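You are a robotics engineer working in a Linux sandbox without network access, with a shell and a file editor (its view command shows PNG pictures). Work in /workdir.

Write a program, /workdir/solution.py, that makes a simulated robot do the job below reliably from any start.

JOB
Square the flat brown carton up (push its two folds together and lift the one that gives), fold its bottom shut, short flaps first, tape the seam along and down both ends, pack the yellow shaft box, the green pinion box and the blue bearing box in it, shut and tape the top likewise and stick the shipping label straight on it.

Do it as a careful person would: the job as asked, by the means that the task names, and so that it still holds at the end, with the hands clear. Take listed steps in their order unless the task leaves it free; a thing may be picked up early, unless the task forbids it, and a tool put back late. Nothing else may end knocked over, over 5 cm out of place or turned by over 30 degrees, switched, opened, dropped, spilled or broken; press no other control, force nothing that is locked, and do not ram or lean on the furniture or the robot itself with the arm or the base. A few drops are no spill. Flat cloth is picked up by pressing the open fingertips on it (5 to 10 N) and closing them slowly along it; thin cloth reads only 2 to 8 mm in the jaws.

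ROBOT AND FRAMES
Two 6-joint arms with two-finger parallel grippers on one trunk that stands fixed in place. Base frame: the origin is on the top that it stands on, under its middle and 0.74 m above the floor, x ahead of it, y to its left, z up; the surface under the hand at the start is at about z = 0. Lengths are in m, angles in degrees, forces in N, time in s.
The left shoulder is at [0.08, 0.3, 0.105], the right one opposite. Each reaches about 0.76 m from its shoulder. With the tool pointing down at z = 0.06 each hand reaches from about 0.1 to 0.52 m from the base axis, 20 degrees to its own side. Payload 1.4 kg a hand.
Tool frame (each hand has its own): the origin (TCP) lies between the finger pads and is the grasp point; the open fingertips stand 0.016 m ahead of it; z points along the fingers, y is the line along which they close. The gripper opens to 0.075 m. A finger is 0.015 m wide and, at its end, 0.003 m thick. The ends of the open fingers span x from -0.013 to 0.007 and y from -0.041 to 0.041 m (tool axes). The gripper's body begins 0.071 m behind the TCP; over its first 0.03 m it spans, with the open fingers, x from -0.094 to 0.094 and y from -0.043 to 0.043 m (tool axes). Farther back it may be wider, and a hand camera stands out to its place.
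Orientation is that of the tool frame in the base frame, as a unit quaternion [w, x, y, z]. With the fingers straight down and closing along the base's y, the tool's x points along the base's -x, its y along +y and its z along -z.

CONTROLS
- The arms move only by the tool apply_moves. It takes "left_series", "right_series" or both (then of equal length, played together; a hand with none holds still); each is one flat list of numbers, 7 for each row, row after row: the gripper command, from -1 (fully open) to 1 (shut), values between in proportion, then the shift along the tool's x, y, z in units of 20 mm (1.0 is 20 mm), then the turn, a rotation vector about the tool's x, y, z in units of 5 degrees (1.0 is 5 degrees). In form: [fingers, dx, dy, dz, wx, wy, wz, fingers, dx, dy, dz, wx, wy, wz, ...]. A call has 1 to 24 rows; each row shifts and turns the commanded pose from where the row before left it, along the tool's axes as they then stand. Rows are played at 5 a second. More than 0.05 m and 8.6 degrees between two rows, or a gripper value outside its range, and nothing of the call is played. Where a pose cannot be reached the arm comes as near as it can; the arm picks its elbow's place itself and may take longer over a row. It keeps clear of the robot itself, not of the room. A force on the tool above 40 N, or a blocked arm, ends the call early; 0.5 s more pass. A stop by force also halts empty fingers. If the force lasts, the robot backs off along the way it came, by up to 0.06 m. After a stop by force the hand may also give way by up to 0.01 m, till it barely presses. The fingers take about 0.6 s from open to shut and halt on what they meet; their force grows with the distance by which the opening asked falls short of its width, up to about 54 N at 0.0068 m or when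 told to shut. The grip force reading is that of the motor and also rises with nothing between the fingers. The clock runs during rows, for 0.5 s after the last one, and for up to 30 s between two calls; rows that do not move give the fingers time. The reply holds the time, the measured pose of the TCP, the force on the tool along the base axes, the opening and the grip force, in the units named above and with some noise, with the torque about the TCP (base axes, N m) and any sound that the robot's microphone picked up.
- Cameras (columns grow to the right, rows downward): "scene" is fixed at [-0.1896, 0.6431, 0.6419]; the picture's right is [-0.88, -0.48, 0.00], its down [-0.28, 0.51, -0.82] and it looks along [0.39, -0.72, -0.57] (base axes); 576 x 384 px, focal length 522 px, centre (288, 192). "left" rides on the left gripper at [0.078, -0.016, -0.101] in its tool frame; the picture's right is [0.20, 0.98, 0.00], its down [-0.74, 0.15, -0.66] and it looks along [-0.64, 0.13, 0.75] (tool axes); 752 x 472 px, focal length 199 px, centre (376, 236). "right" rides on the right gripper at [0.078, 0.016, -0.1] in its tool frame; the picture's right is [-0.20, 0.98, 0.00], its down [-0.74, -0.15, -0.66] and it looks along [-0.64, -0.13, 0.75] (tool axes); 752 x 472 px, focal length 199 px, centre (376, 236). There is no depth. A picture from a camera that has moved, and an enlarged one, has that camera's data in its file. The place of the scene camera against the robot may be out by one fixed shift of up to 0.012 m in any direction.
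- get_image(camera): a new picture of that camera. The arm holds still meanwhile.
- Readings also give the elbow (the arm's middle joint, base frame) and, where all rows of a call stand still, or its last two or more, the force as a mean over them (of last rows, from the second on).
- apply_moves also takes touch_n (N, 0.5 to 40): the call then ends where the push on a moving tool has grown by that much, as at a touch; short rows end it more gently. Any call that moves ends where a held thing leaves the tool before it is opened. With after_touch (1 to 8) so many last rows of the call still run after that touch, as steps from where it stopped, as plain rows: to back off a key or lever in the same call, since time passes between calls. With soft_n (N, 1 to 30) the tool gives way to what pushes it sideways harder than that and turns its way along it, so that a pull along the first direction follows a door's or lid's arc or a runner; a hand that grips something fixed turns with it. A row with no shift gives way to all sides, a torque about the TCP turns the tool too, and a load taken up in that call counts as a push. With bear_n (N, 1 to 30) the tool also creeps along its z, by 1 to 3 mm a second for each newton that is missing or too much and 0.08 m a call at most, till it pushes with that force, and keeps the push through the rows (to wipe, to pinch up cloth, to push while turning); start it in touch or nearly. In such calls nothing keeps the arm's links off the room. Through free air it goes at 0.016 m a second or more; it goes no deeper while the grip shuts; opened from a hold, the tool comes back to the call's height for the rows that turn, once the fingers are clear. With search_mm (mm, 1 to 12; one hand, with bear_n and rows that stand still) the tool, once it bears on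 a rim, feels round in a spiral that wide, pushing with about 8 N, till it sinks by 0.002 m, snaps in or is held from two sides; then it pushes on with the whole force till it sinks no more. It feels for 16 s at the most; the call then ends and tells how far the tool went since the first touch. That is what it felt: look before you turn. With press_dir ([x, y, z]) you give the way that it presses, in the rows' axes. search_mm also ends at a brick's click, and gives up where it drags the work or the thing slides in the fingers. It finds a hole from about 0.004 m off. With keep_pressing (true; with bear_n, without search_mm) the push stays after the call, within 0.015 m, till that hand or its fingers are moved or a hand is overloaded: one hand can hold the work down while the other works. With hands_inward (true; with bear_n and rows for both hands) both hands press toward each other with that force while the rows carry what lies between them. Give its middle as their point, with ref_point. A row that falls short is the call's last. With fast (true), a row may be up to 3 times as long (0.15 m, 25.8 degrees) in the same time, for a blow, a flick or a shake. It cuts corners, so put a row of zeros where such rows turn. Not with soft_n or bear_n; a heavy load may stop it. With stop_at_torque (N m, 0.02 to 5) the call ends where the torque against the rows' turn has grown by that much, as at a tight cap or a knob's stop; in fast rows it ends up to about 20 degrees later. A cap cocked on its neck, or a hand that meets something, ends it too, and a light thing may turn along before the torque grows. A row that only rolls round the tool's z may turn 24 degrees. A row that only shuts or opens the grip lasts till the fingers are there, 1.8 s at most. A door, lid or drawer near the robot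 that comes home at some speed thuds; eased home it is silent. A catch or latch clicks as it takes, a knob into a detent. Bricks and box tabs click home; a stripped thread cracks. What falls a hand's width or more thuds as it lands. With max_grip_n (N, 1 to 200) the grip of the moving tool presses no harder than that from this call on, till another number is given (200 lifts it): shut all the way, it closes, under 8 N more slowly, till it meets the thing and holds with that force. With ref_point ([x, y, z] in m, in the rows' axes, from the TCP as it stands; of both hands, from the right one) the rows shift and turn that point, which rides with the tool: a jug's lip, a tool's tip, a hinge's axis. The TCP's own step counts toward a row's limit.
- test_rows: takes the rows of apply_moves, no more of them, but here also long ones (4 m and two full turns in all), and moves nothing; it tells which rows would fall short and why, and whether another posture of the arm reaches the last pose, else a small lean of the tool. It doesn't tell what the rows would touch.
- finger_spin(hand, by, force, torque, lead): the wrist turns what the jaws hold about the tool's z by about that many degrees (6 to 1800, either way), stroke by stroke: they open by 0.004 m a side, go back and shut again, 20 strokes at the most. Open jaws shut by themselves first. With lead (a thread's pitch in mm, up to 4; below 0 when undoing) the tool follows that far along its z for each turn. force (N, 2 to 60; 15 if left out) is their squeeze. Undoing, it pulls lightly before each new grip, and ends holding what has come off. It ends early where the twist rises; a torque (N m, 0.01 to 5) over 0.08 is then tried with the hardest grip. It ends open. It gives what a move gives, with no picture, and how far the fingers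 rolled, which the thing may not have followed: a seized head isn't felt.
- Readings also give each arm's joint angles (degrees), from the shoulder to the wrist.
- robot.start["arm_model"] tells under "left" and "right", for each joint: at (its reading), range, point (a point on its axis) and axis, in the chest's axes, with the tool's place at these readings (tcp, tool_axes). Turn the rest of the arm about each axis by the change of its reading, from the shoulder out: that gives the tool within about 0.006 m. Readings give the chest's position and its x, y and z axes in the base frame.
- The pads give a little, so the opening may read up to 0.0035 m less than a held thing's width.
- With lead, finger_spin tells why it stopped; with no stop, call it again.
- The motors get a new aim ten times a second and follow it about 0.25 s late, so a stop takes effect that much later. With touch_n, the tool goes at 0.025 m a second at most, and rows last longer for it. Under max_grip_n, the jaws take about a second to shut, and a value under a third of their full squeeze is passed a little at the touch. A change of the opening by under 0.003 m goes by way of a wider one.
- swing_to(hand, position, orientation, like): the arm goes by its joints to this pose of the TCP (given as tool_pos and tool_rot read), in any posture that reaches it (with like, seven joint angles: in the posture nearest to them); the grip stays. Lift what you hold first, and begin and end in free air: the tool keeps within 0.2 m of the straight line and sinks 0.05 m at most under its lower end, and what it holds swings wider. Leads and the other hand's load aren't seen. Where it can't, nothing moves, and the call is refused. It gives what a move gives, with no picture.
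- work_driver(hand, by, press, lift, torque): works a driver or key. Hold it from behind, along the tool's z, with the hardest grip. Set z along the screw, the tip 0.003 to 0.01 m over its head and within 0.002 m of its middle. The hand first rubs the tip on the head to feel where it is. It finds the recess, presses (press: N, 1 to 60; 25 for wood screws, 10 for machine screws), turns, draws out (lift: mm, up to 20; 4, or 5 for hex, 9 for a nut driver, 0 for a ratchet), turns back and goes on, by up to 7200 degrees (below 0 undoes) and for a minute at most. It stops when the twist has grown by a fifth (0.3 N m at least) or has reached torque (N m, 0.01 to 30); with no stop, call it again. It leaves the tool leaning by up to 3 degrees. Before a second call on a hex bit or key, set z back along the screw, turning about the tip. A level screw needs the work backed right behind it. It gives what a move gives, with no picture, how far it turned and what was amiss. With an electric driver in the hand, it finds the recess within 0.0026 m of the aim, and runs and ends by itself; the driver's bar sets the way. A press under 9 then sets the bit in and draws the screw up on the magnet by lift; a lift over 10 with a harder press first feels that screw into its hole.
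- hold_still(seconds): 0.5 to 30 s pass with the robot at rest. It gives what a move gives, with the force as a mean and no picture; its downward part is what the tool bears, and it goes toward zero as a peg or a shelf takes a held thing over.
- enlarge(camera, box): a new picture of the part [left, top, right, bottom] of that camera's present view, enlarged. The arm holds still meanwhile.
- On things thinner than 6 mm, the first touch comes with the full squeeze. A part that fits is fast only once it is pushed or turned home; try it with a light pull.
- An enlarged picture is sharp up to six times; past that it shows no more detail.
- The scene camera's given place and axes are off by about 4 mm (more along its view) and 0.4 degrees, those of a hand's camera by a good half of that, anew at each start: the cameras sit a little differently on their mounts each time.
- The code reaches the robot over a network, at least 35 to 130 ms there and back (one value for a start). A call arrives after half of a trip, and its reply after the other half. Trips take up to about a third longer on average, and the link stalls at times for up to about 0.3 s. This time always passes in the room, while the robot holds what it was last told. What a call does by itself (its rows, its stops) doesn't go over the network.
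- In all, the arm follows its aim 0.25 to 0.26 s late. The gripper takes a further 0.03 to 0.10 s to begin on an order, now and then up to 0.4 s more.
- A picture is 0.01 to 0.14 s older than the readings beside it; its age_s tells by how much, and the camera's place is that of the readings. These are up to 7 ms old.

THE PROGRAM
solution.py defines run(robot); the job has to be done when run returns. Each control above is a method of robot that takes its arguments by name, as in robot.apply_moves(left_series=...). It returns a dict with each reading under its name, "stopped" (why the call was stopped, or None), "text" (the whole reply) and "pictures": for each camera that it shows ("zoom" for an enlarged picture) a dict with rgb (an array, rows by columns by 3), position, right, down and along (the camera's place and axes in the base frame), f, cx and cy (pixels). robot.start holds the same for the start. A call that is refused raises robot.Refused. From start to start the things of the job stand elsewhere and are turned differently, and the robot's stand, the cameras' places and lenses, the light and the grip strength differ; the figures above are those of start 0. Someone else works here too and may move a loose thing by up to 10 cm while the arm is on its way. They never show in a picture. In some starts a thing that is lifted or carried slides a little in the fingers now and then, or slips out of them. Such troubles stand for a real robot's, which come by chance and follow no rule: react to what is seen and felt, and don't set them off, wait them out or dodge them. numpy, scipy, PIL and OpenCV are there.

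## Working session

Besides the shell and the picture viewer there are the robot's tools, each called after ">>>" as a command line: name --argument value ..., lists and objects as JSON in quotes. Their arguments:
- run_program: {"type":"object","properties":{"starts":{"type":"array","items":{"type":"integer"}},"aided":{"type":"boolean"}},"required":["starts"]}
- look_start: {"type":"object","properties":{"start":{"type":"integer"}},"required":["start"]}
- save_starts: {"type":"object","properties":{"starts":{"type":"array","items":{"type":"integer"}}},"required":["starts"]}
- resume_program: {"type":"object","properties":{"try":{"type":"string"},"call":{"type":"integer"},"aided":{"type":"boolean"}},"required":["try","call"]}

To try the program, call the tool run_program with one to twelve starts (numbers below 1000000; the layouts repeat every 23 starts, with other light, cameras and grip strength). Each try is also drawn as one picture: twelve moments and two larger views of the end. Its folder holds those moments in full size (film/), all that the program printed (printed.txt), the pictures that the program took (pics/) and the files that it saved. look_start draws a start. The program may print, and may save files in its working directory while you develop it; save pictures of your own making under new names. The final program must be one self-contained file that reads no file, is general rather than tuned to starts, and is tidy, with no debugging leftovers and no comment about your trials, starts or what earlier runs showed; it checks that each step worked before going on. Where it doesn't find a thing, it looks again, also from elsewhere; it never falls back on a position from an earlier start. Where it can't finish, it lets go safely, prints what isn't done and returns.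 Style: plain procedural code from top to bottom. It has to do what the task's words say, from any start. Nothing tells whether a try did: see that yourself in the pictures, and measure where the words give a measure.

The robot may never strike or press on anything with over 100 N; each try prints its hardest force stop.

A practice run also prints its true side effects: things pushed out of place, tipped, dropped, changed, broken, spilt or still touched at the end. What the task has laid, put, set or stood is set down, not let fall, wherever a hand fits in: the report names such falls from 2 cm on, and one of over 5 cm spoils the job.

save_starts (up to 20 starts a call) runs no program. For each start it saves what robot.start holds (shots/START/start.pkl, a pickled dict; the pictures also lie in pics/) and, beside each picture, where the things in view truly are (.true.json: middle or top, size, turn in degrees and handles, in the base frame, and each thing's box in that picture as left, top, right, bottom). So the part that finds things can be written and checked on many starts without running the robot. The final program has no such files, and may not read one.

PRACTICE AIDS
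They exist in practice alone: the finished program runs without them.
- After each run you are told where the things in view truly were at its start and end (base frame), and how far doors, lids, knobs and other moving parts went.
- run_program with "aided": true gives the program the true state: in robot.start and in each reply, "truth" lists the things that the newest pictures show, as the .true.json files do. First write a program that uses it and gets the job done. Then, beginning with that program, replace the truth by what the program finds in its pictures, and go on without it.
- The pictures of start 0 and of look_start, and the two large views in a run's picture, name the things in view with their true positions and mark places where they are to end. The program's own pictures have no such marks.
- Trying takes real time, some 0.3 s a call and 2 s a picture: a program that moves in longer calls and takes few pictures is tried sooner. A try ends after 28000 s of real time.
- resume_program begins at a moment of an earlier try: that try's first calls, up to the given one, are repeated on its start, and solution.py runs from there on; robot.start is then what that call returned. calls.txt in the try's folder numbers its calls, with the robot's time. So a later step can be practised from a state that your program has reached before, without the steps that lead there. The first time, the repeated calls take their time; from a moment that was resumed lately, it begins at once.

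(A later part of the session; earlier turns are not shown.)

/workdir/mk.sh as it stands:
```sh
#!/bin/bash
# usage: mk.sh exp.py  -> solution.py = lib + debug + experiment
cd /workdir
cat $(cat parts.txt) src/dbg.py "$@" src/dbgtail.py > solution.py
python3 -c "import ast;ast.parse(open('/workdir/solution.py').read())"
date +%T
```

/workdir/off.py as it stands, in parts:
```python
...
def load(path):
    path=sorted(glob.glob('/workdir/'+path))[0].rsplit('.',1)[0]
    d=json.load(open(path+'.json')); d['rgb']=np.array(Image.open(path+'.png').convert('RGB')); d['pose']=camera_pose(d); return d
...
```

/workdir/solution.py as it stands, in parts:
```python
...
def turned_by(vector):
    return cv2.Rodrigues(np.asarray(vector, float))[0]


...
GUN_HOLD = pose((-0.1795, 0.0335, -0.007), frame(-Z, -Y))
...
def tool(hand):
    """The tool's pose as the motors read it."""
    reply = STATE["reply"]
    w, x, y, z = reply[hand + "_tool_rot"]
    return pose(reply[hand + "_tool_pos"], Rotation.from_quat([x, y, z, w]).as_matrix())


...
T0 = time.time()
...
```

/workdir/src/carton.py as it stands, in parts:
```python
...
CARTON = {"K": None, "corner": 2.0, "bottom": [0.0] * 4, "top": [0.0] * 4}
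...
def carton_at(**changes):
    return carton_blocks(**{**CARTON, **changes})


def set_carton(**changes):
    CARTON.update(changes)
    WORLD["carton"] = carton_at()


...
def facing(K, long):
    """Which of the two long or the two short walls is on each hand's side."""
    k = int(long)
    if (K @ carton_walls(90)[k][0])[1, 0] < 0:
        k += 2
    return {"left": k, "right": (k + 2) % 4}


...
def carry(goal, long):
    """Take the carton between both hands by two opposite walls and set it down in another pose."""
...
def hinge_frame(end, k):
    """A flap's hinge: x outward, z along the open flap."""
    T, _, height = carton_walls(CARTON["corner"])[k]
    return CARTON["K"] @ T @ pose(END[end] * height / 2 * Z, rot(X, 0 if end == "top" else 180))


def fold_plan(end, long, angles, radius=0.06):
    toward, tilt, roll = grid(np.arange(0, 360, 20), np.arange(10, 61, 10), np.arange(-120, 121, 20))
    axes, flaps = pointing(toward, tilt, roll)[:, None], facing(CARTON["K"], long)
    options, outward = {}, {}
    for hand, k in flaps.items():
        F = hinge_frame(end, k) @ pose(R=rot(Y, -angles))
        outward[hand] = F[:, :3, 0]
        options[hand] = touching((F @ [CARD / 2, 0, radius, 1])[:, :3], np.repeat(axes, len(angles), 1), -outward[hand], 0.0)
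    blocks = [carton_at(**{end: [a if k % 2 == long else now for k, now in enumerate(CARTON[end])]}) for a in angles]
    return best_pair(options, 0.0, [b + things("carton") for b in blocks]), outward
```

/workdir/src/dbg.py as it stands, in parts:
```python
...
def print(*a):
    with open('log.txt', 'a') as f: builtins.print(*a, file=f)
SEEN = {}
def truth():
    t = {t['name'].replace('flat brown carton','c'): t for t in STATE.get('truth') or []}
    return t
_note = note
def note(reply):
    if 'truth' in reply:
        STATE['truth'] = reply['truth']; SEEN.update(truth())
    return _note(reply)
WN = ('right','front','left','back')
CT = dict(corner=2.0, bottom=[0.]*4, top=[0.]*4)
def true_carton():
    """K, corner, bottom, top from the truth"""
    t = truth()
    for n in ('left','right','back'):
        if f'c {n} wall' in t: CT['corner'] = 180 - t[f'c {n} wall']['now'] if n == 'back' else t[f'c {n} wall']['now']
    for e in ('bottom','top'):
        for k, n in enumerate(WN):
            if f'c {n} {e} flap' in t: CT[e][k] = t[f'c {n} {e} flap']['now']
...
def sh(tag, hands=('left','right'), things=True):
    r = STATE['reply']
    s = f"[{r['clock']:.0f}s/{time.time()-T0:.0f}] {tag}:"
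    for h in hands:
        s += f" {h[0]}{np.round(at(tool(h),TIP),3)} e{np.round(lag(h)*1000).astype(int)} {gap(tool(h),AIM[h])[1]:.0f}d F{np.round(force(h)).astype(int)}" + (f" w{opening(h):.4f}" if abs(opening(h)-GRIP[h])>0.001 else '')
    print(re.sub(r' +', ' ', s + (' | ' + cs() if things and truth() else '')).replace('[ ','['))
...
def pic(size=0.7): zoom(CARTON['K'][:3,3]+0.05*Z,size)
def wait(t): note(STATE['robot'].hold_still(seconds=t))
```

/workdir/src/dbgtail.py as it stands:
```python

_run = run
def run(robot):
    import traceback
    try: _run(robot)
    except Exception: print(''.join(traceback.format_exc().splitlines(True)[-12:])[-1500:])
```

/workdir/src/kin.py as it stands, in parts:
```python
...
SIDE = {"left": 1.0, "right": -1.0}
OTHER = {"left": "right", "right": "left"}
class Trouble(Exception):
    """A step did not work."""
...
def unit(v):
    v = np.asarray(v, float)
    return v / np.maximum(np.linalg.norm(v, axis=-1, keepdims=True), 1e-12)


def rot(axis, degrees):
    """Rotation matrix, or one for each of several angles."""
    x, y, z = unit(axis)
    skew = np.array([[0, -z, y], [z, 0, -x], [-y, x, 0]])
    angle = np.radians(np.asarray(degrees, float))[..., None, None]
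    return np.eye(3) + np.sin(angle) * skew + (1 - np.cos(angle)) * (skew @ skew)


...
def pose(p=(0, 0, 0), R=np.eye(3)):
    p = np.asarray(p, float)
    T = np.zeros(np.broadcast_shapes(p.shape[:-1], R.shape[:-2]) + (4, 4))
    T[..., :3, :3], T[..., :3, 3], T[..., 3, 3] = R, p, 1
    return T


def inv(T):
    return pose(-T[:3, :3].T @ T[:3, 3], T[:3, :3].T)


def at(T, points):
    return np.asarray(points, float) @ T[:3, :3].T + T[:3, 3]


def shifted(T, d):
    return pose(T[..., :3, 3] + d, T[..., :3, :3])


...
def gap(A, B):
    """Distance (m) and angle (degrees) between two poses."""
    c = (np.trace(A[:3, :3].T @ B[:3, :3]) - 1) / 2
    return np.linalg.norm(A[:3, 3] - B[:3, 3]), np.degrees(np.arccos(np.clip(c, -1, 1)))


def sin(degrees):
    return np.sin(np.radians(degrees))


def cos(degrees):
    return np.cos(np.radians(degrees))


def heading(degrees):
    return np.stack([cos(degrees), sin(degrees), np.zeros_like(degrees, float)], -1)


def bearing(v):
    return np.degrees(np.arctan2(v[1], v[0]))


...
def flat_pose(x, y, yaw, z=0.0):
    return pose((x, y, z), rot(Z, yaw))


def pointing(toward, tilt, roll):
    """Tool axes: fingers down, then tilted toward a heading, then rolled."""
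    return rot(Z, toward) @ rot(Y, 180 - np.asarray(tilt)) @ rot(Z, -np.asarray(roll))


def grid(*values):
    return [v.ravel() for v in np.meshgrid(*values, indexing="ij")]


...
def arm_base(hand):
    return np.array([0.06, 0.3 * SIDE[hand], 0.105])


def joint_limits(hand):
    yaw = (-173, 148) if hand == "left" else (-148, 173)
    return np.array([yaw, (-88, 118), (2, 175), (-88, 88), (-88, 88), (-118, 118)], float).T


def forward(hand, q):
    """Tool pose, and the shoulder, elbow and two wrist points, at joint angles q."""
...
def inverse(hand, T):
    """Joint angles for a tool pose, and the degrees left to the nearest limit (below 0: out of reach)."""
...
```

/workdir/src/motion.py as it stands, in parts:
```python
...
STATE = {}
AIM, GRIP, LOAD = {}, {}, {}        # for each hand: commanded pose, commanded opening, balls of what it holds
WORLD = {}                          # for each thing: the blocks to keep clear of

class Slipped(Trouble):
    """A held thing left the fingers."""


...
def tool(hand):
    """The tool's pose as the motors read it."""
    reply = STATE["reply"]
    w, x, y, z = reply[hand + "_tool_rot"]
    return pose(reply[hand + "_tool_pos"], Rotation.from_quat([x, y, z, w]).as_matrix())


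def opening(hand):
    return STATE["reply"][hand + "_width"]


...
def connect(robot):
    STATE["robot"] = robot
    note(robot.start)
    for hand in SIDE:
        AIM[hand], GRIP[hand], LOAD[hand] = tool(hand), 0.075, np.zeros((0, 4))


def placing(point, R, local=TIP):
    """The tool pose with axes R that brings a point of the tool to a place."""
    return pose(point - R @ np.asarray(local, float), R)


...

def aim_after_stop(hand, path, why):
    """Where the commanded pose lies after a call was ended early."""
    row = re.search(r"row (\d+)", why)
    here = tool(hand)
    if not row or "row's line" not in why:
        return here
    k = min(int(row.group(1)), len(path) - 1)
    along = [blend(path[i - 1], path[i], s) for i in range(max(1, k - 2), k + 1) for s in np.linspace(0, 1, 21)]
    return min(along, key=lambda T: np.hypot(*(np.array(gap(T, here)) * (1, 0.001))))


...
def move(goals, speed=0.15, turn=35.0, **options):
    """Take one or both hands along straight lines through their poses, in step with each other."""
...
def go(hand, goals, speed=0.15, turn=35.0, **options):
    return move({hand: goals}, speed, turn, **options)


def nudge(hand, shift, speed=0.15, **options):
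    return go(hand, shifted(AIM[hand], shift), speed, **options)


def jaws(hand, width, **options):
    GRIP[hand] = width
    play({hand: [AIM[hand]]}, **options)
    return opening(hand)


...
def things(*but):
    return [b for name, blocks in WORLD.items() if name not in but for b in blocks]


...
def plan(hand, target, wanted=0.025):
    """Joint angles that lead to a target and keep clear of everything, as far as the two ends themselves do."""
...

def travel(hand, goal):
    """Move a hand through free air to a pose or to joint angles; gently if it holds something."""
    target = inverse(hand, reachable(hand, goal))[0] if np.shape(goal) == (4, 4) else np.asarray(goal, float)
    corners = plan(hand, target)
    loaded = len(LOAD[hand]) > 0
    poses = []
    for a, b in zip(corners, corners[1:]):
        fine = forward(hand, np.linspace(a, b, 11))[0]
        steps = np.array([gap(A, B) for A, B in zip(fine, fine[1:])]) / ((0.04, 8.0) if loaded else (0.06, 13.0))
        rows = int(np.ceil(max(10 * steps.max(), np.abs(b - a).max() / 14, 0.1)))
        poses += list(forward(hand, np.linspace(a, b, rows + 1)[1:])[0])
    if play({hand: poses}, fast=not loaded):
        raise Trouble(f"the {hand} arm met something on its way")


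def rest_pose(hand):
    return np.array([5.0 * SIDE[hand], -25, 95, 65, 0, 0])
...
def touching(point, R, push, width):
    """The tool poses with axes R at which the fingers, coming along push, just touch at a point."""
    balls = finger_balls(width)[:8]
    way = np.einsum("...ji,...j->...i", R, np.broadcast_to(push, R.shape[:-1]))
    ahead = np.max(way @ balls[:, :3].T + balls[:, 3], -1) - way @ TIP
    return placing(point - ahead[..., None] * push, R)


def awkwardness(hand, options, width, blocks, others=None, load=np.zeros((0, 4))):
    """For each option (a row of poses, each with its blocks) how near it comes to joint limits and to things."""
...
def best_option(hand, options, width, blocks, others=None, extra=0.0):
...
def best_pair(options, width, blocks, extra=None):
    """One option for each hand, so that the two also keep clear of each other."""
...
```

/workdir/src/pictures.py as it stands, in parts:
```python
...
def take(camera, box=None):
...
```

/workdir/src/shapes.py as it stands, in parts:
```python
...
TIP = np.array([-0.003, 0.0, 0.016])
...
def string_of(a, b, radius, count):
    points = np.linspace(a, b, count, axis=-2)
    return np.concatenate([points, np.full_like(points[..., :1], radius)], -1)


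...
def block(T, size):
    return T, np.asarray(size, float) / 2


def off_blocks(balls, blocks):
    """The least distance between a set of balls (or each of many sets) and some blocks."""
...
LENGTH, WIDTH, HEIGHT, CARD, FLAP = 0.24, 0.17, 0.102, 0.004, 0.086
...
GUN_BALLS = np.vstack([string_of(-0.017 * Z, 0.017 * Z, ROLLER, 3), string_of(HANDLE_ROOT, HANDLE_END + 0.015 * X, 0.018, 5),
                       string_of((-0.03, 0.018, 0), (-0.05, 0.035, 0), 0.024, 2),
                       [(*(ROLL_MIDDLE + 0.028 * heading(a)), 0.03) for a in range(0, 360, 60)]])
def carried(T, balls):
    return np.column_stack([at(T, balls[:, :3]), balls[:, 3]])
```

View /workdir/v/a.png

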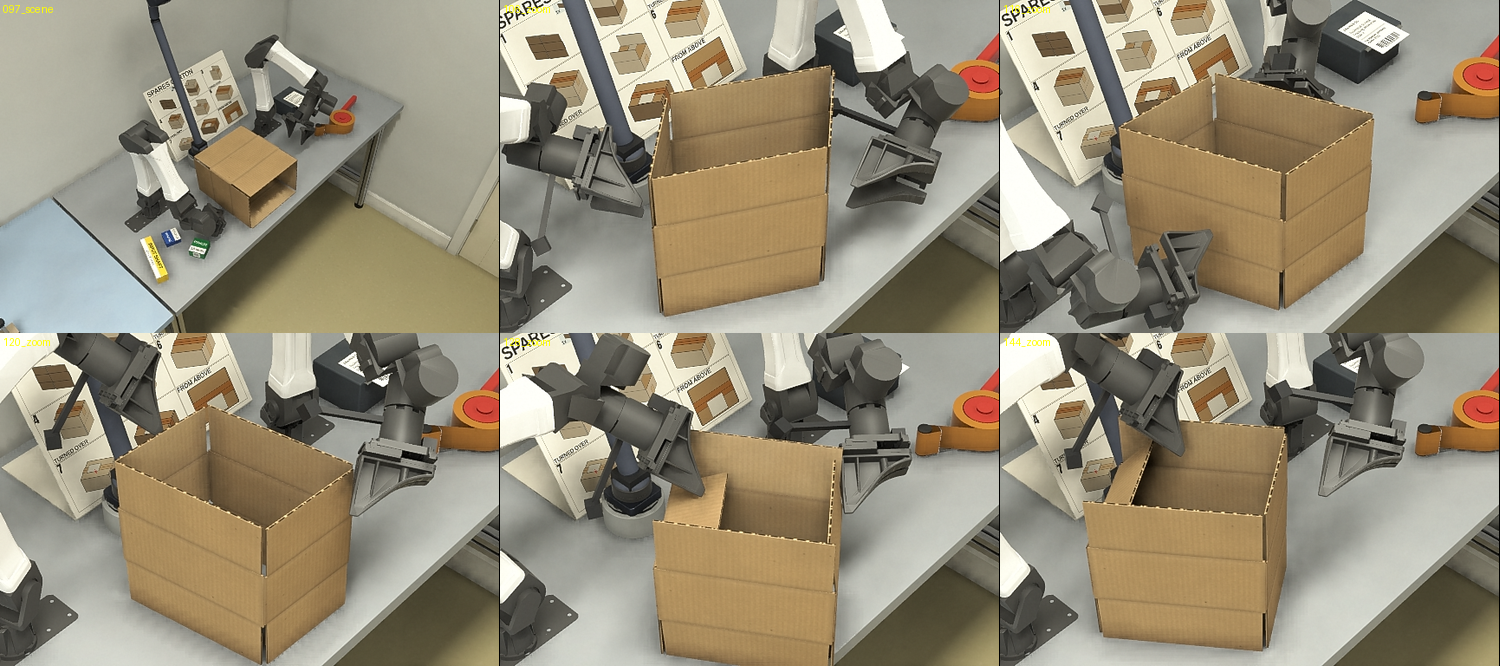

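```bash
cd /workdir && python3 - <<'EOF'
s=open('src/dbg.py').read()
s=s.replace("""        STATE['truth'] = reply['truth']; SEEN.update(truth())
    return _note(reply)""","""        STATE['truth'] = reply['truth']; SEEN.update(truth())
    odd = [l for l in reply['text'].splitlines() if not re.match(r'(clock|left_|right_|chest|stopped|stops so far|(left|right) joints allow)', l)]
    if odd: print('   TEXT', f"{reply['clock']:.0f}", ' / '.join(odd)[:300])
    return _note(reply)
REC = []
_play = play
def play(tracks, **o):
    why = _play(tracks, **o)
    r = STATE['reply']
    for h in tracks: REC.append((h, r['clock'], AIM[h], tool(h), r[h+'_ft_force'], r[h+'_ft_torque'], why))
    return why""")
open('src/dbg.py','w').write(s)
open('src/dbgtail.py','w').write('''
_run = run
def run(robot):
    import traceback
    try: _run(robot)
    except Exception: print(''.join([l for l in traceback.format_exc().splitlines(True) if '^^' not in l and '~~' not in l][-9:])[-1200:])
    pickle.dump(REC, open('rec.pkl', 'wb'))
''')
s=open('src/motion.py').read()
s=s.replace('''    corners = plan(hand, target)
    loaded = len(LOAD[hand]) > 0
''','''    loaded = len(LOAD[hand]) > 0
    settle(hand)
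    corners = plan(hand, target)
''').replace('''        raise Trouble(f"the {hand} arm met something on its way")
''','''        raise Trouble(f"the {hand} arm met something on its way")
    if settle(hand):
        go(hand, poses[-1])
''').replace('''def travel(hand, goal):''','''def settle(hand):
    """In free air a light hand is where it was told to be; if it seems not to be, the reckoning has strayed."""
    distance, angle = gap(tool(hand), AIM[hand])
    if len(LOAD[hand]) == len(GUN_BALLS) or (distance < 0.007 and angle < 1.6):
        return False
    print(f"   settle {hand} {distance:.3f} {angle:.1f}")  # DBG
    AIM[hand] = tool(hand)
    return True


def travel(hand, goal):''').replace('''def aim_after_stop(''','''def pressing(hand, T, *loads):
    """The command that makes the soft arm stand at T while it exerts forces, each given with its point."""
    q = inverse(hand, T)[0]
    _, (shoulder, elbow, wrist, centre) = forward(hand, q)
    across = heading(q[0] + 90)
    axes = np.array([Z, across, across, across, unit(np.cross(centre - wrist, across)), -T[:3, 2]])
    points = np.array([arm_base(hand), shoulder, elbow, wrist, centre, centre])
    torque = sum(np.cross(axes, point - points) @ push for point, push in loads)
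    low, high = joint_limits(hand)
    return forward(hand, np.clip(q + np.degrees(torque / STIFFNESS), low + 1, high - 1))[0]


def aim_after_stop(''').replace('''

class Slipped''','''STIFFNESS = np.array([80.0, 80.0, 80.0, 10.0, 10.0, 10.0])     # of the joints, N m per radian


class Slipped''',1)
open('src/motion.py','w').write(s)
EOF
cat > src/aid.py <<'EOF'

BOXES = {"yellow shaft box": (0.165, 0.036, 0.034), "green pinion box": (0.054, 0.054, 0.03), "blue bearing box": (0.052, 0.052, 0.02)}
PLACE = {}
def put(name, T, size):
    PLACE[name] = T
    WORLD[name] = [block(T, size)]
def see_box(name, camera):
    take(camera); t = truth().get(name)
    if t: put(name, pose(t['centre'], rot(Z, t['yaw'])), BOXES[name])
    return bool(t)
def see_carton():
    c = true_carton()
    if not c['fresh']: take('scene'); c = true_carton()
    set_carton(K=c['K'], corner=c['corner'], bottom=list(c['bottom']), top=list(c['top']))
def set_gun(t):
    PLACE['gun'] = pose(t['centre'], rot(Z, t['yaw'])) @ pose([0.1415,-0.0505,0]); WORLD['gun'] = [block(pose(t['centre'], rot(Z, t['yaw'])), t['size'])]
def see_gun(camera):
    take(camera); t = truth().get('red tape gun')
    if t: set_gun(t)
    return bool(t)
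def survey():
    if 'scene' not in STATE['robot'].start['pictures']:
        for c in ('left','right','scene'): take(c)
    see_carton()
    for n, t in SEEN.items():
        if n in BOXES or n in ('leaflet','label feeder'): put(n, pose(t['centre'], rot(Z, t['yaw'])), t['size'])
    if 'red tape gun' in SEEN: set_gun(SEEN['red tape gun'])
    STATE['taper'] = 'left' if 'gun' not in PLACE or PLACE['gun'][1,3] > 0 else 'right'
    STATE['packer'] = OTHER[STATE['taper']]
def find_boxes():
    hand = STATE['packer']
    if all(n in PLACE for n in BOXES): return
    travel(hand, pose([0.3, 0.25*SIDE[hand], 0.2], pointing(-10*SIDE[hand], 15, 0)))
    for n in BOXES:
        if n not in PLACE: see_box(n, hand)
EOF
cat > src/steps.py <<'EOF'


# ---------------------------------------------------------------- the small boxes

def box_holds(name, T):
    """The tool poses from above that take a box across its width."""
    size = BOXES[name]
    turns = np.arange(0, 360, 180 if size[0] > 0.07 else 90)
    return T @ pose((0, 0, max(0.021, size[2] - 0.008) - size[2] / 2), pointing(turns, 0, 0))


def box_balls(name, held):
    length, width, height = BOXES[name]
    ends = np.array([length - height, 0, 0]) / 2
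    rows = [string_of(-ends + y * Y, ends + y * Y, 0.55 * height, 3) for y in ((height - width) / 2, (width - height) / 2)]
    return carried(held, np.vstack(rows))


def pick_box(name, places):
    """Take a box so that it can be set down at one of the places. Returns the tool's pose for that."""
    hand = STATE["packer"]
    GRIP[hand] = 0.075
    for _ in range(4):
        seen = PLACE[name]
        holds = box_holds(name, seen)
        ends = np.array([place @ inv(seen) @ holds for place in places])
        cost = awkwardness(hand, np.stack([holds, shifted(holds, 0.07 * Z)], 1), 0.075, [things(name)] * 2)
        cost = cost + awkwardness(hand, ends.reshape(-1, 1, 4, 4), 0.07, [things(name)]).reshape(len(places), -1)
        i, j = np.unravel_index(np.argmin(cost), cost.shape)
        travel(hand, shifted(holds[j], 0.06 * Z))
        if see_box(name, hand) and gap(PLACE[name], seen)[0] < 0.02:
            break
    hold = min(box_holds(name, PLACE[name]), key=lambda T: gap(T, holds[j])[1])
    GRIP[hand] = min(0.075, BOXES[name][1] + 0.022)
    go(hand, [shifted(hold, 0.04 * Z), hold], 0.08)
    jaws(hand, 0.0, max_grip_n=30)
    LOAD[hand] = box_balls(name, inv(hold) @ PLACE[name])
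    del WORLD[name]
    nudge(hand, 0.06 * Z)
    if abs(opening(hand) - BOXES[name][1]) > 0.008:
        raise Slipped(f"the {name} is not in the fingers")
    return places[i], ends[i, j]


def move_box(name, places):
    hand = STATE["packer"]
    for _ in range(4):
        try:
            place, end = pick_box(name, places)
            travel(hand, shifted(end, 0.05 * Z))
            go(hand, shifted(end, 0.012 * Z))
            go(hand, shifted(end, -0.002 * Z), 0.04)
        except Slipped:
            LOAD[hand] = np.zeros((0, 4))
            see_box(name, hand) or see_box(name, "scene")
            continue
        jaws(hand, min(0.075, BOXES[name][1] + 0.016))
        LOAD[hand] = np.zeros((0, 4))
        put(name, place, BOXES[name])
        nudge(hand, 0.05 * Z)
        return
    raise Trouble(f"the {name} could not be moved")


def outline(T, size):
    x, y = grid(np.linspace(-0.5, 0.5, 7) * size[0], np.linspace(-0.5, 0.5, 3) * size[1])
    return carried(T, np.column_stack([x, y, 0 * x, 0 * x]))


def clear_the_middle():
    """Set the small boxes aside, in front of the packing arm."""
    side = SIDE[STATE["packer"]]
    for name in BOXES:
        if np.min(side * outline(PLACE[name], BOXES[name])[:, 1]) > 0.265:
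            continue
        size = BOXES[name]
        spots = [flat_pose(x, side * y, yaw, size[2] / 2) for x, y, yaw in zip(*grid(np.arange(0.2, 0.321, 0.02), (0.3, 0.33, 0.37), (0, 90, 180, 270)))]
        spots = [T for T in spots if size[0] < 0.07 or (abs(T[0, 0]) > 0.9 and 0.23 < T[0, 3] < 0.27 and abs(T[1, 3]) > 0.32)]
        room = np.array([min(0.035, off_blocks(outline(T, size), things(name))) + 0.1 * side * T[1, 3] for T in spots])
        move_box(name, [T for T, r in zip(spots, room) if r > room.max() - 0.002])


# ---------------------------------------------------------------- squaring the carton up

WORK = np.array([0.25, 0.0, 0.0])


def lying_frame():
    """On the table under the wall that the carton lies on, x toward the fold that rises."""
    x, y, _ = carton_at()[1][0][:3, 3]
    return flat_pose(x, y, bearing(CARTON["K"][:3, 0]))


def touch_down(hand, T):
    """Lower the hand on to what it should just touch at T; returns how much higher that was."""
    go(hand, shifted(T, 0.014 * Z))
    go(hand, shifted(T, -0.015 * Z), 0.025, touch_n=4)
    return at(tool(hand), TIP)[2] - at(T, TIP)[2]


def draw_to_middle():
    hand = STATE["taper"]
    for _ in range(3):
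        C = lying_frame()
        way = WORK + 0.01 * C[:3, 0] - C[:3, 3]
        if np.linalg.norm(way) < 0.025:
            return
        GRIP[hand] = 0.07
        toward, tilt = grid(bearing(C[:3, 0]) + np.arange(0, 360, 90), (-15, 0, 15, 30))
        first = touching(at(C, (0.05, 0, 0.012)), pointing(toward, tilt, 0), -Z, 0.07)
        first = best_option(hand, np.stack([first, shifted(first, way)], 1), 0.07, [things()] * 2, extra=np.abs(tilt) / 100)[0]
        travel(hand, shifted(first, 0.04 * Z))
        first = shifted(first, touch_down(hand, first) * Z)
        sh("drag touch", [hand])  # DBG
        track = [shifted(first, s * way) for s in np.linspace(0, 1, 5)]
        go(hand, [pressing(hand, T, (at(T, TIP), -7 * Z + 3 * unit(way) * (k > 0))) for k, T in enumerate(track)], 0.07)
        sh("dragged", [hand])  # DBG
        go(hand, shifted(track[-1], 0.05 * Z))
        see_carton()


def square_up():
    """Stop one fold with a hand, push the other one up and over, and bend the corners past square so that they stay."""
    pusher, stopper = STATE["taper"], STATE["packer"]
    C = lying_frame()
    along = C[:3, 0]
    GRIP[stopper], GRIP[pusher] = 0.0, 0.06
    stop = placing(at(C, (-0.14, 0, 0.003)), pointing(bearing(along) + 10 * SIDE[stopper], 55, 90 * SIDE[stopper]))
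    travel(stopper, shifted(stop, 0.04 * Z))
    stop = shifted(stop, touch_down(stopper, stop) * Z)
    sh("stop", [stopper])  # DBG

    def on_arc(angle, push):
        fold = at(C, (LENGTH / 2 + 0.174 * cos(angle), 0, CARD + 0.174 * sin(angle)))
        axes = pointing(bearing(-along), np.interp(angle, (20, 120), (34, 10)), 0)
        return placing(fold + push * unit(at(C, (-LENGTH / 2, 0, 0.01)) - fold), axes, (-0.018, 0, 0.006))

    travel(pusher, shifted(on_arc(2, -0.018), 0.04 * Z))
    higher = touch_down(pusher, on_arc(2, -0.018)) + 0.001
    sh(f"push {higher:.4f}", [pusher])  # DBG
    first = shifted(on_arc(2, 0.004), higher * Z)
    move({pusher: pressing(pusher, first, (at(first, TIP), -5 * along)), stopper: shifted(stop, 0.018 * along)}, 0.04)
    sh("in")  # DBG
    go(pusher, [on_arc(a, 0.03) for a in (10, 20, 30)] + [on_arc(a, 0.02) for a in range(45, 76, 15)], 0.08)
    sh("75")  # DBG
    for _ in range(2):
        go(pusher, [on_arc(a, 0.012) for a in (90, 105, 120, 136)], 0.1)
        note(STATE["robot"].hold_still(seconds=6))
        sh("136")  # DBG
        go(pusher, [on_arc(a, 0.005) for a in (120, 105, 90)], 0.12)
    go(pusher, [on_arc(a, -0.005) for a in (75, 60, 45)], 0.12)
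    nudge(stopper, 0.05 * Z - 0.04 * along)
    see_carton()
EOF
echo "src/kin.py src/shapes.py src/motion.py src/pictures.py src/carton.py src/aid.py src/steps.py" > parts.txt
cat > exp/e8.py <<'EOF'
def run(robot):
    connect(robot); survey(); find_boxes(); sh('start',[])
    clear_the_middle(); sh('cleared',[]); print({n:PLACE[n][:2,3].round(2) for n in BOXES})
    draw_to_middle(); square_up(); sh('squared',[])
    carry(pose(WORK,rot(Z,90)@rot(X,180)),False); see_carton(); sh('flipped'); pic()
    ang=np.arange(0,136,15.)
    tr,out=fold_plan('bottom',0,ang)
    for h in SIDE:
        GRIP[h]=0.0; travel(h,shifted(tr[h][0],0.03*out[h][0]))
    sh('ready')
    def to(ks): move({h:tr[h][ks] for h in SIDE},0.08)
    for k in (0,2,4,6,8,9):
        to([max(k-1,0),k]); sh(f'fold {ang[k]}')
    pic()
    def up(): to([8,6,4,2,1]); sh('free',[])
    up()
    for t in (0.5,8):
        to([2,4,6,8,9]); move({h:shifted(AIM[h],-0.01*out[h][9]) for h in SIDE}); wait(t); sh('held'); up()
    wait(5); sh('wait',[])
    pic()
EOF
python3 - <<'EOF'
s=open('/workdir/src/carton.py').read()
s=s.replace("""    toward, tilt, roll = grid(np.arange(0, 360, 20), np.arange(10, 61, 10), np.arange(-120, 121, 20))
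    axes, flaps = pointing(toward, tilt, roll)[:, None], facing(CARTON["K"], long)
    options, outward = {}, {}
    for hand, k in flaps.items():
        F = hinge_frame(end, k) @ pose(R=rot(Y, -angles))
        outward[hand] = F[:, :3, 0]
""","""    askew, tilt, roll = grid(np.arange(-60, 61, 10), np.arange(20, 61, 5), np.arange(-30, 31, 15))
    options, outward = {}, {}
    for hand, k in facing(CARTON["K"], long).items():
        F = hinge_frame(end, k) @ pose(R=rot(Y, -angles))
        outward[hand] = F[:, :3, 0]
        axes = pointing(bearing(-hinge_frame(end, k)[:3, 0]) + askew, tilt, roll)[:, None]
""").replace("""    return best_pair(options, 0.0, [b + things("carton") for b in blocks]), outward""","""    extra = (askew / 80) ** 2 + (roll / 80) ** 2
    return best_pair(options, 0.0, [b + things("carton") for b in blocks], {hand: extra for hand in SIDE}), outward""")
open('/workdir/src/carton.py','w').write(s)
EOF
./mk.sh exp/e8.py
```

```text
23:23:27
```

```bash
cd /workdir && cat > dry.py <<'EOF'
# kinematic dry run: python3 dry.py START [-q]
import sys,json,pickle,time,builtins
start=int(sys.argv[1]); quiet='-q' in sys.argv
exec(compile(open('/workdir/solution.py').read(),'solution.py','exec'))
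def print(*a):
    s=' '.join(map(str,a))
    if not quiet or any(w in s for w in ('clipped','Error','Trouble','File','not done')): builtins.print(s[:170])
class Fake:
    class Refused(Exception): pass
    def __init__(s):
        s.start=pickle.load(open(f'/workdir/shots/{start}/start.pkl','rb'))
        s.truth={}
        for c in ('scene','left','right'):
            for t in json.load(open(f'/workdir/shots/{start}/pics/000_{c}.true.json'))['things']: s.truth[t['name']]=t
        s.start['truth']=list(s.truth.values()); s.r=dict(s.start); STATE['reply']=s.r; s.T={h:tool(h) for h in SIDE}; s.calls=0
    def reply(s):
        s.calls+=1
        for h in SIDE:
            x,y,z,w=Rotation.from_matrix(s.T[h][:3,:3]).as_quat(); s.r[h+'_tool_pos']=s.T[h][:3,3].copy(); s.r[h+'_tool_rot']=[w,x,y,z]
        s.r['text']=''; return dict(s.r)
    def apply_moves(s,fast=False,**k):
        for h in SIDE:
            if h+'_series' in k:
                rows=np.reshape(k[h+'_series'],(-1,7))
                for r in rows:
                    if np.linalg.norm(r[1:4])*0.02>0.05*(3 if fast else 1) or np.linalg.norm(r[4:])*5>8.6*(3 if fast else 1) or abs(r[0])>1: raise s.Refused(f'row {r}')
                    s.T[h]=s.T[h]@pose(r[1:4]*0.02,turned_by(np.radians(r[4:]*5)))
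                s.r[h+'_width']=(1-r[0])*0.0375
                if r[0]>0.99:
                    near=[n for n in BOXES if n in PLACE and np.linalg.norm(PLACE[n][:3,3]-s.T[h][:3,3])<0.03]
                    if near: s.w=BOXES[near[0]][1]
                    elif 'gun' in PLACE and gap(PLACE['gun']@GUN_HOLD,s.T[h])[0]<0.03: s.w=0.022
                    elif not len(LOAD[h]): continue
                    s.r[h+'_width']=s.w
        s.r['clock']+=len(rows)*0.2+0.6; return s.reply()
    def hold_still(s,seconds): s.r['clock']+=seconds; return s.reply()
    def get_image(s,camera): return {'pictures':{camera:s.start['pictures'][camera]}}
    def enlarge(s,camera,box): return {'pictures':{'zoom':s.start['pictures'][camera]}}
_sc=see_carton
def see_carton(*a,**k):
    if CARTON['K'] is None: return _sc()
    who=sys._getframe(1).f_code.co_name; C=lying_frame()
    if who=='draw_to_middle': set_carton(K=shifted(CARTON['K'],sys._getframe(1).f_locals['way']))
    if who=='square_up': set_carton(corner=88.,K=pose(C[:3,3]+0.089*Z,CARTON['K'][:3,:3]))
def see_box(n,c): return True
def sh(tag,*a): print(f"[{STATE['reply']['clock']:.0f}s/{time.time()-T0:.0f}]",tag)
import os; os.chdir('/tmp')
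f=Fake(); run(f); builtins.print(start,'clock',round(f.r['clock']),'calls',f.calls,'cpu',round(time.time()-T0))
EOF
python3 dry.py 19; for s in 1 5 10 7; do python3 dry.py $s -q; done
```

```text
[1s/0] start
Traceback (most recent call last):
  File "solution.py", line 995, in run
  File "solution.py", line 973, in run
  File "solution.py", line 793, in clear_the_middle
KeyEr
19 clock 23 calls 19 cpu 0
clipped left [0.25  0.34  0.045] [  27.   -5.  129.   72.  -30. -122.] -3.5
clipped left [0.25  0.34  0.019] [  27.   -2.  133.   66.  -30. -122.] -3.5
clipped left [0.247 0.34  0.014] [  27.   -1.  134.   64.  -30. -118.] -0.1
clipped left [0.248 0.34  0.009] [  27.   -1.  135.   63.  -30. -119.] -0.8
clipped left [0.248 0.34  0.005] [  27.   -0.  135.   62.  -30. -119.] -1.5
clipped left [ 0.249  0.34  -0.   ] [  27.    1.  136.   61.  -30. -120.] -2.2
clipped left [ 0.249  0.34  -0.005] [  27.    1.  136.   59.  -30. -121.] -2.8
clipped left [ 0.25  0.34 -0.01] [  27.    2.  137.   58.  -30. -122.] -3.5
1 clock 148 calls 73 cpu 2
clipped left [0.183 0.334 0.045] [  38.  -21.  142.   77.  -30. -122.] -3.7
clipped left [0.183 0.334 0.019] [  38.  -19.  147.   69.  -30. -122.] -3.7
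clipped left [0.181 0.333 0.014] [  38.  -18.  147.   68.  -30. -118.] -0.1
clipped left [0.181 0.333 0.009] [  38.  -18.  148.   66.  -30. -119.] -0.8
clipped left [0.182 0.333 0.005] [  38.  -17.  149.   65.  -30. -120.] -1.5
clipped left [ 0.182  0.333 -0.   ] [  38.  -16.  150.   63.  -30. -120.] -2.3
clipped left [ 0.183  0.333 -0.005] [  38.  -15.  151.   62.  -30. -121.] -3.0
clipped left [ 0.183  0.334 -0.01 ] [  38.  -15.  151.   60.  -30. -122.] -3.7
clipped left [0.233 0.12  0.097] [ -4.  -4. 151.  47. -69. 119.] -0.8
clipped left [0.234 0.115 0.108] [ -5.  -8. 150.  47. -69. 123.] -4.5
clipped left [0.235 0.11  0.118] [ -7. -11. 149.  47. -69. 128.] -9.7
clipped left [0.235 0.11  0.129] [ -7. -14. 149.  47. -68. 127.] -9.2
clipped left [0.235 0.109 0.14 ] [ -7. -18. 148.  47. -67. 127.] -8.6
clipped left [0.236 0.109 0.152] [ -8. -21. 147.  47. -66. 126.] -7.8
clipped left [0.236 0.108 0.16 ] [ -8. -23. 146.  46. -65. 125.] -6.8
clipped left [0.236 0.108 0.169] [ -8. -26. 146.  45. -64. 124.] -5.7
clipped left [0.237 0.107 0.177] [ -8. -28. 145.  44. -63. 122.] -4.5
clipped left [0.237 0.107 0.182] [ -9. -30. 145.  42. -62. 121.] -3.1
clipped left [0.237 0.106 0.186] [ -9. -31. 145.  40. -61. 120.] -1.7
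clipped left [0.238 0.106 0.191] [ -9. -33. 145.  38. -59. 118.] -0.1
5 clock 152 calls 73 cpu 2
clipped left [0.25  0.34  0.045] [  27.   -5.  129.   72.  -30. -122.] -3.5
clipped left [0.25  0.34  0.019] [  27.   -2.  133.   66.  -30. -122.] -3.5
clipped left [0.247 0.34  0.014] [  27.   -1.  134.   64.  -30. -118.] -0.1
clipped left [0.248 0.34  0.009] [  27.   -1.  135.   63.  -30. -119.] -0.8
clipped left [0.248 0.34  0.005] [  27.   -0.  135.   62.  -30. -119.] -1.5
clipped left [ 0.249  0.34  -0.   ] [  27.    1.  136.   61.  -30. -120.] -2.2
clipped left [ 0.249  0.34  -0.005] [  27.    1.  136.   59.  -30. -121.] -2.8
clipped left [ 0.25  0.34 -0.01] [  27.    2.  137.   58.  -30. -122.] -3.5
10 clock 148 calls 73 cpu 2
clipped left [0.25  0.34  0.045] [  27.   -5.  129.   72.  -30. -122.] -3.5
clipped left [0.25  0.34  0.019] [  27.   -2.  133.   66.  -30. -122.] -3.5
clipped left [0.247 0.34  0.014] [  27.   -1.  134.   64.  -30. -118.] -0.1
clipped left [0.248 0.34  0.009] [  27.   -1.  135.   63.  -30. -119.] -0.8
clipped left [0.248 0.34  0.005] [  27.   -0.  135.   62.  -30. -119.] -1.5
clipped left [ 0.249  0.34  -0.   ] [  27.    1.  136.   61.  -30. -120.] -2.2
clipped left [ 0.249  0.34  -0.005] [  27.    1.  136.   59.  -30. -121.] -2.8
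clipped left [ 0.25  0.34 -0.01] [  27.    2.  137.   58.  -30. -122.] -3.5
7 clock 148 calls 73 cpu 2
```

```bash
cd /workdir && ls -la . src exp && wc -l src/*.py
```

```text
.:
total 120
drwxr-xr-x  9 agent agent  4096 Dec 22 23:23 .
drwxr-xr-x 22 root  root   4096 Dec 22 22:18 ..
-rw-r--r--  1 agent agent  2795 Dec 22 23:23 dry.py
drwxr-xr-x  2 agent agent  4096 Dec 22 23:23 exp
-rw-r--r--  1 agent agent   872 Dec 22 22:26 fitarm.py
-rwxr-xr-x  1 agent agent   235 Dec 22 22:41 mk.sh
-rw-r--r--  1 agent agent  2544 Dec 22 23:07 off.py
-rw-r--r--  1 agent agent    93 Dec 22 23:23 parts.txt
drwxr-xr-x  2 agent agent  4096 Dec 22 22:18 pics
-rwxr-xr-x  1 agent agent   113 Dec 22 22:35 pr.sh
drwxr-xr-x 22 agent agent  4096 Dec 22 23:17 runs
-rw-r--r--  1 agent agent   862 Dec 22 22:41 sheet.py
drwxr-xr-x 25 agent agent  4096 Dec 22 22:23 shots
-rw-r--r--  1 agent agent 42890 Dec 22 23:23 solution.py
-rw-r--r--  1 agent agent  1893 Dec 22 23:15 sq.py
drwxr-xr-x  2 agent agent  4096 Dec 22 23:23 src
drwxr-xr-x  3 agent agent  4096 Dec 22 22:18 start0
-rw-r--r--  1 agent agent  1051 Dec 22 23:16 t.py
drwxr-xr-x  2 agent agent  4096 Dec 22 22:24 v

exp:
total 40
drwxr-xr-x 2 agent agent 4096 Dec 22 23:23 .
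drwxr-xr-x 9 agent agent 4096 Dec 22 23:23 ..
-rw-r--r-- 1 agent agent  831 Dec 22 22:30 e1.py
-rw-r--r-- 1 agent agent 2870 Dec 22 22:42 e2.py
-rw-r--r-- 1 agent agent 1466 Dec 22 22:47 e3.py
-rw-r--r-- 1 agent agent 1534 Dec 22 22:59 e4.py
-rw-r--r-- 1 agent agent 1456 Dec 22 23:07 e5.py
-rw-r--r-- 1 agent agent  832 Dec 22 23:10 e6.py
-rw-r--r-- 1 agent agent  827 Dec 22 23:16 e7.py
-rw-r--r-- 1 agent agent  832 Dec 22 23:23 e8.py

src:
total 72
drwxr-xr-x 2 agent agent  4096 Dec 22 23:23 .
drwxr-xr-x 9 agent agent  4096 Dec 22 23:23 ..
-rw-r--r-- 1 agent agent  1565 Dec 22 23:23 aid.py
-rw-r--r-- 1 agent agent  3459 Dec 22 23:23 carton.py
-rw-r--r-- 1 agent agent  5074 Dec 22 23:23 dbg.py
-rw-r--r-- 1 agent agent   253 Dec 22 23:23 dbgtail.py
-rw-r--r-- 1 agent agent  5184 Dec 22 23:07 kin.py
-rw-r--r-- 1 agent agent 12912 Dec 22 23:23 motion.py
-rw-r--r-- 1 agent agent  1267 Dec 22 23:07 pictures.py
-rw-r--r-- 1 agent agent  5612 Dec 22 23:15 shapes.py
-rw-r--r-- 1 agent agent  6732 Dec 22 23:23 steps.py
   35 src/aid.py
   80 src/carton.py
   98 src/dbg.py
    7 src/dbgtail.py
  161 src/kin.py
  298 src/motion.py
   33 src/pictures.py
  112 src/shapes.py
  153 src/steps.py
  977 total
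```

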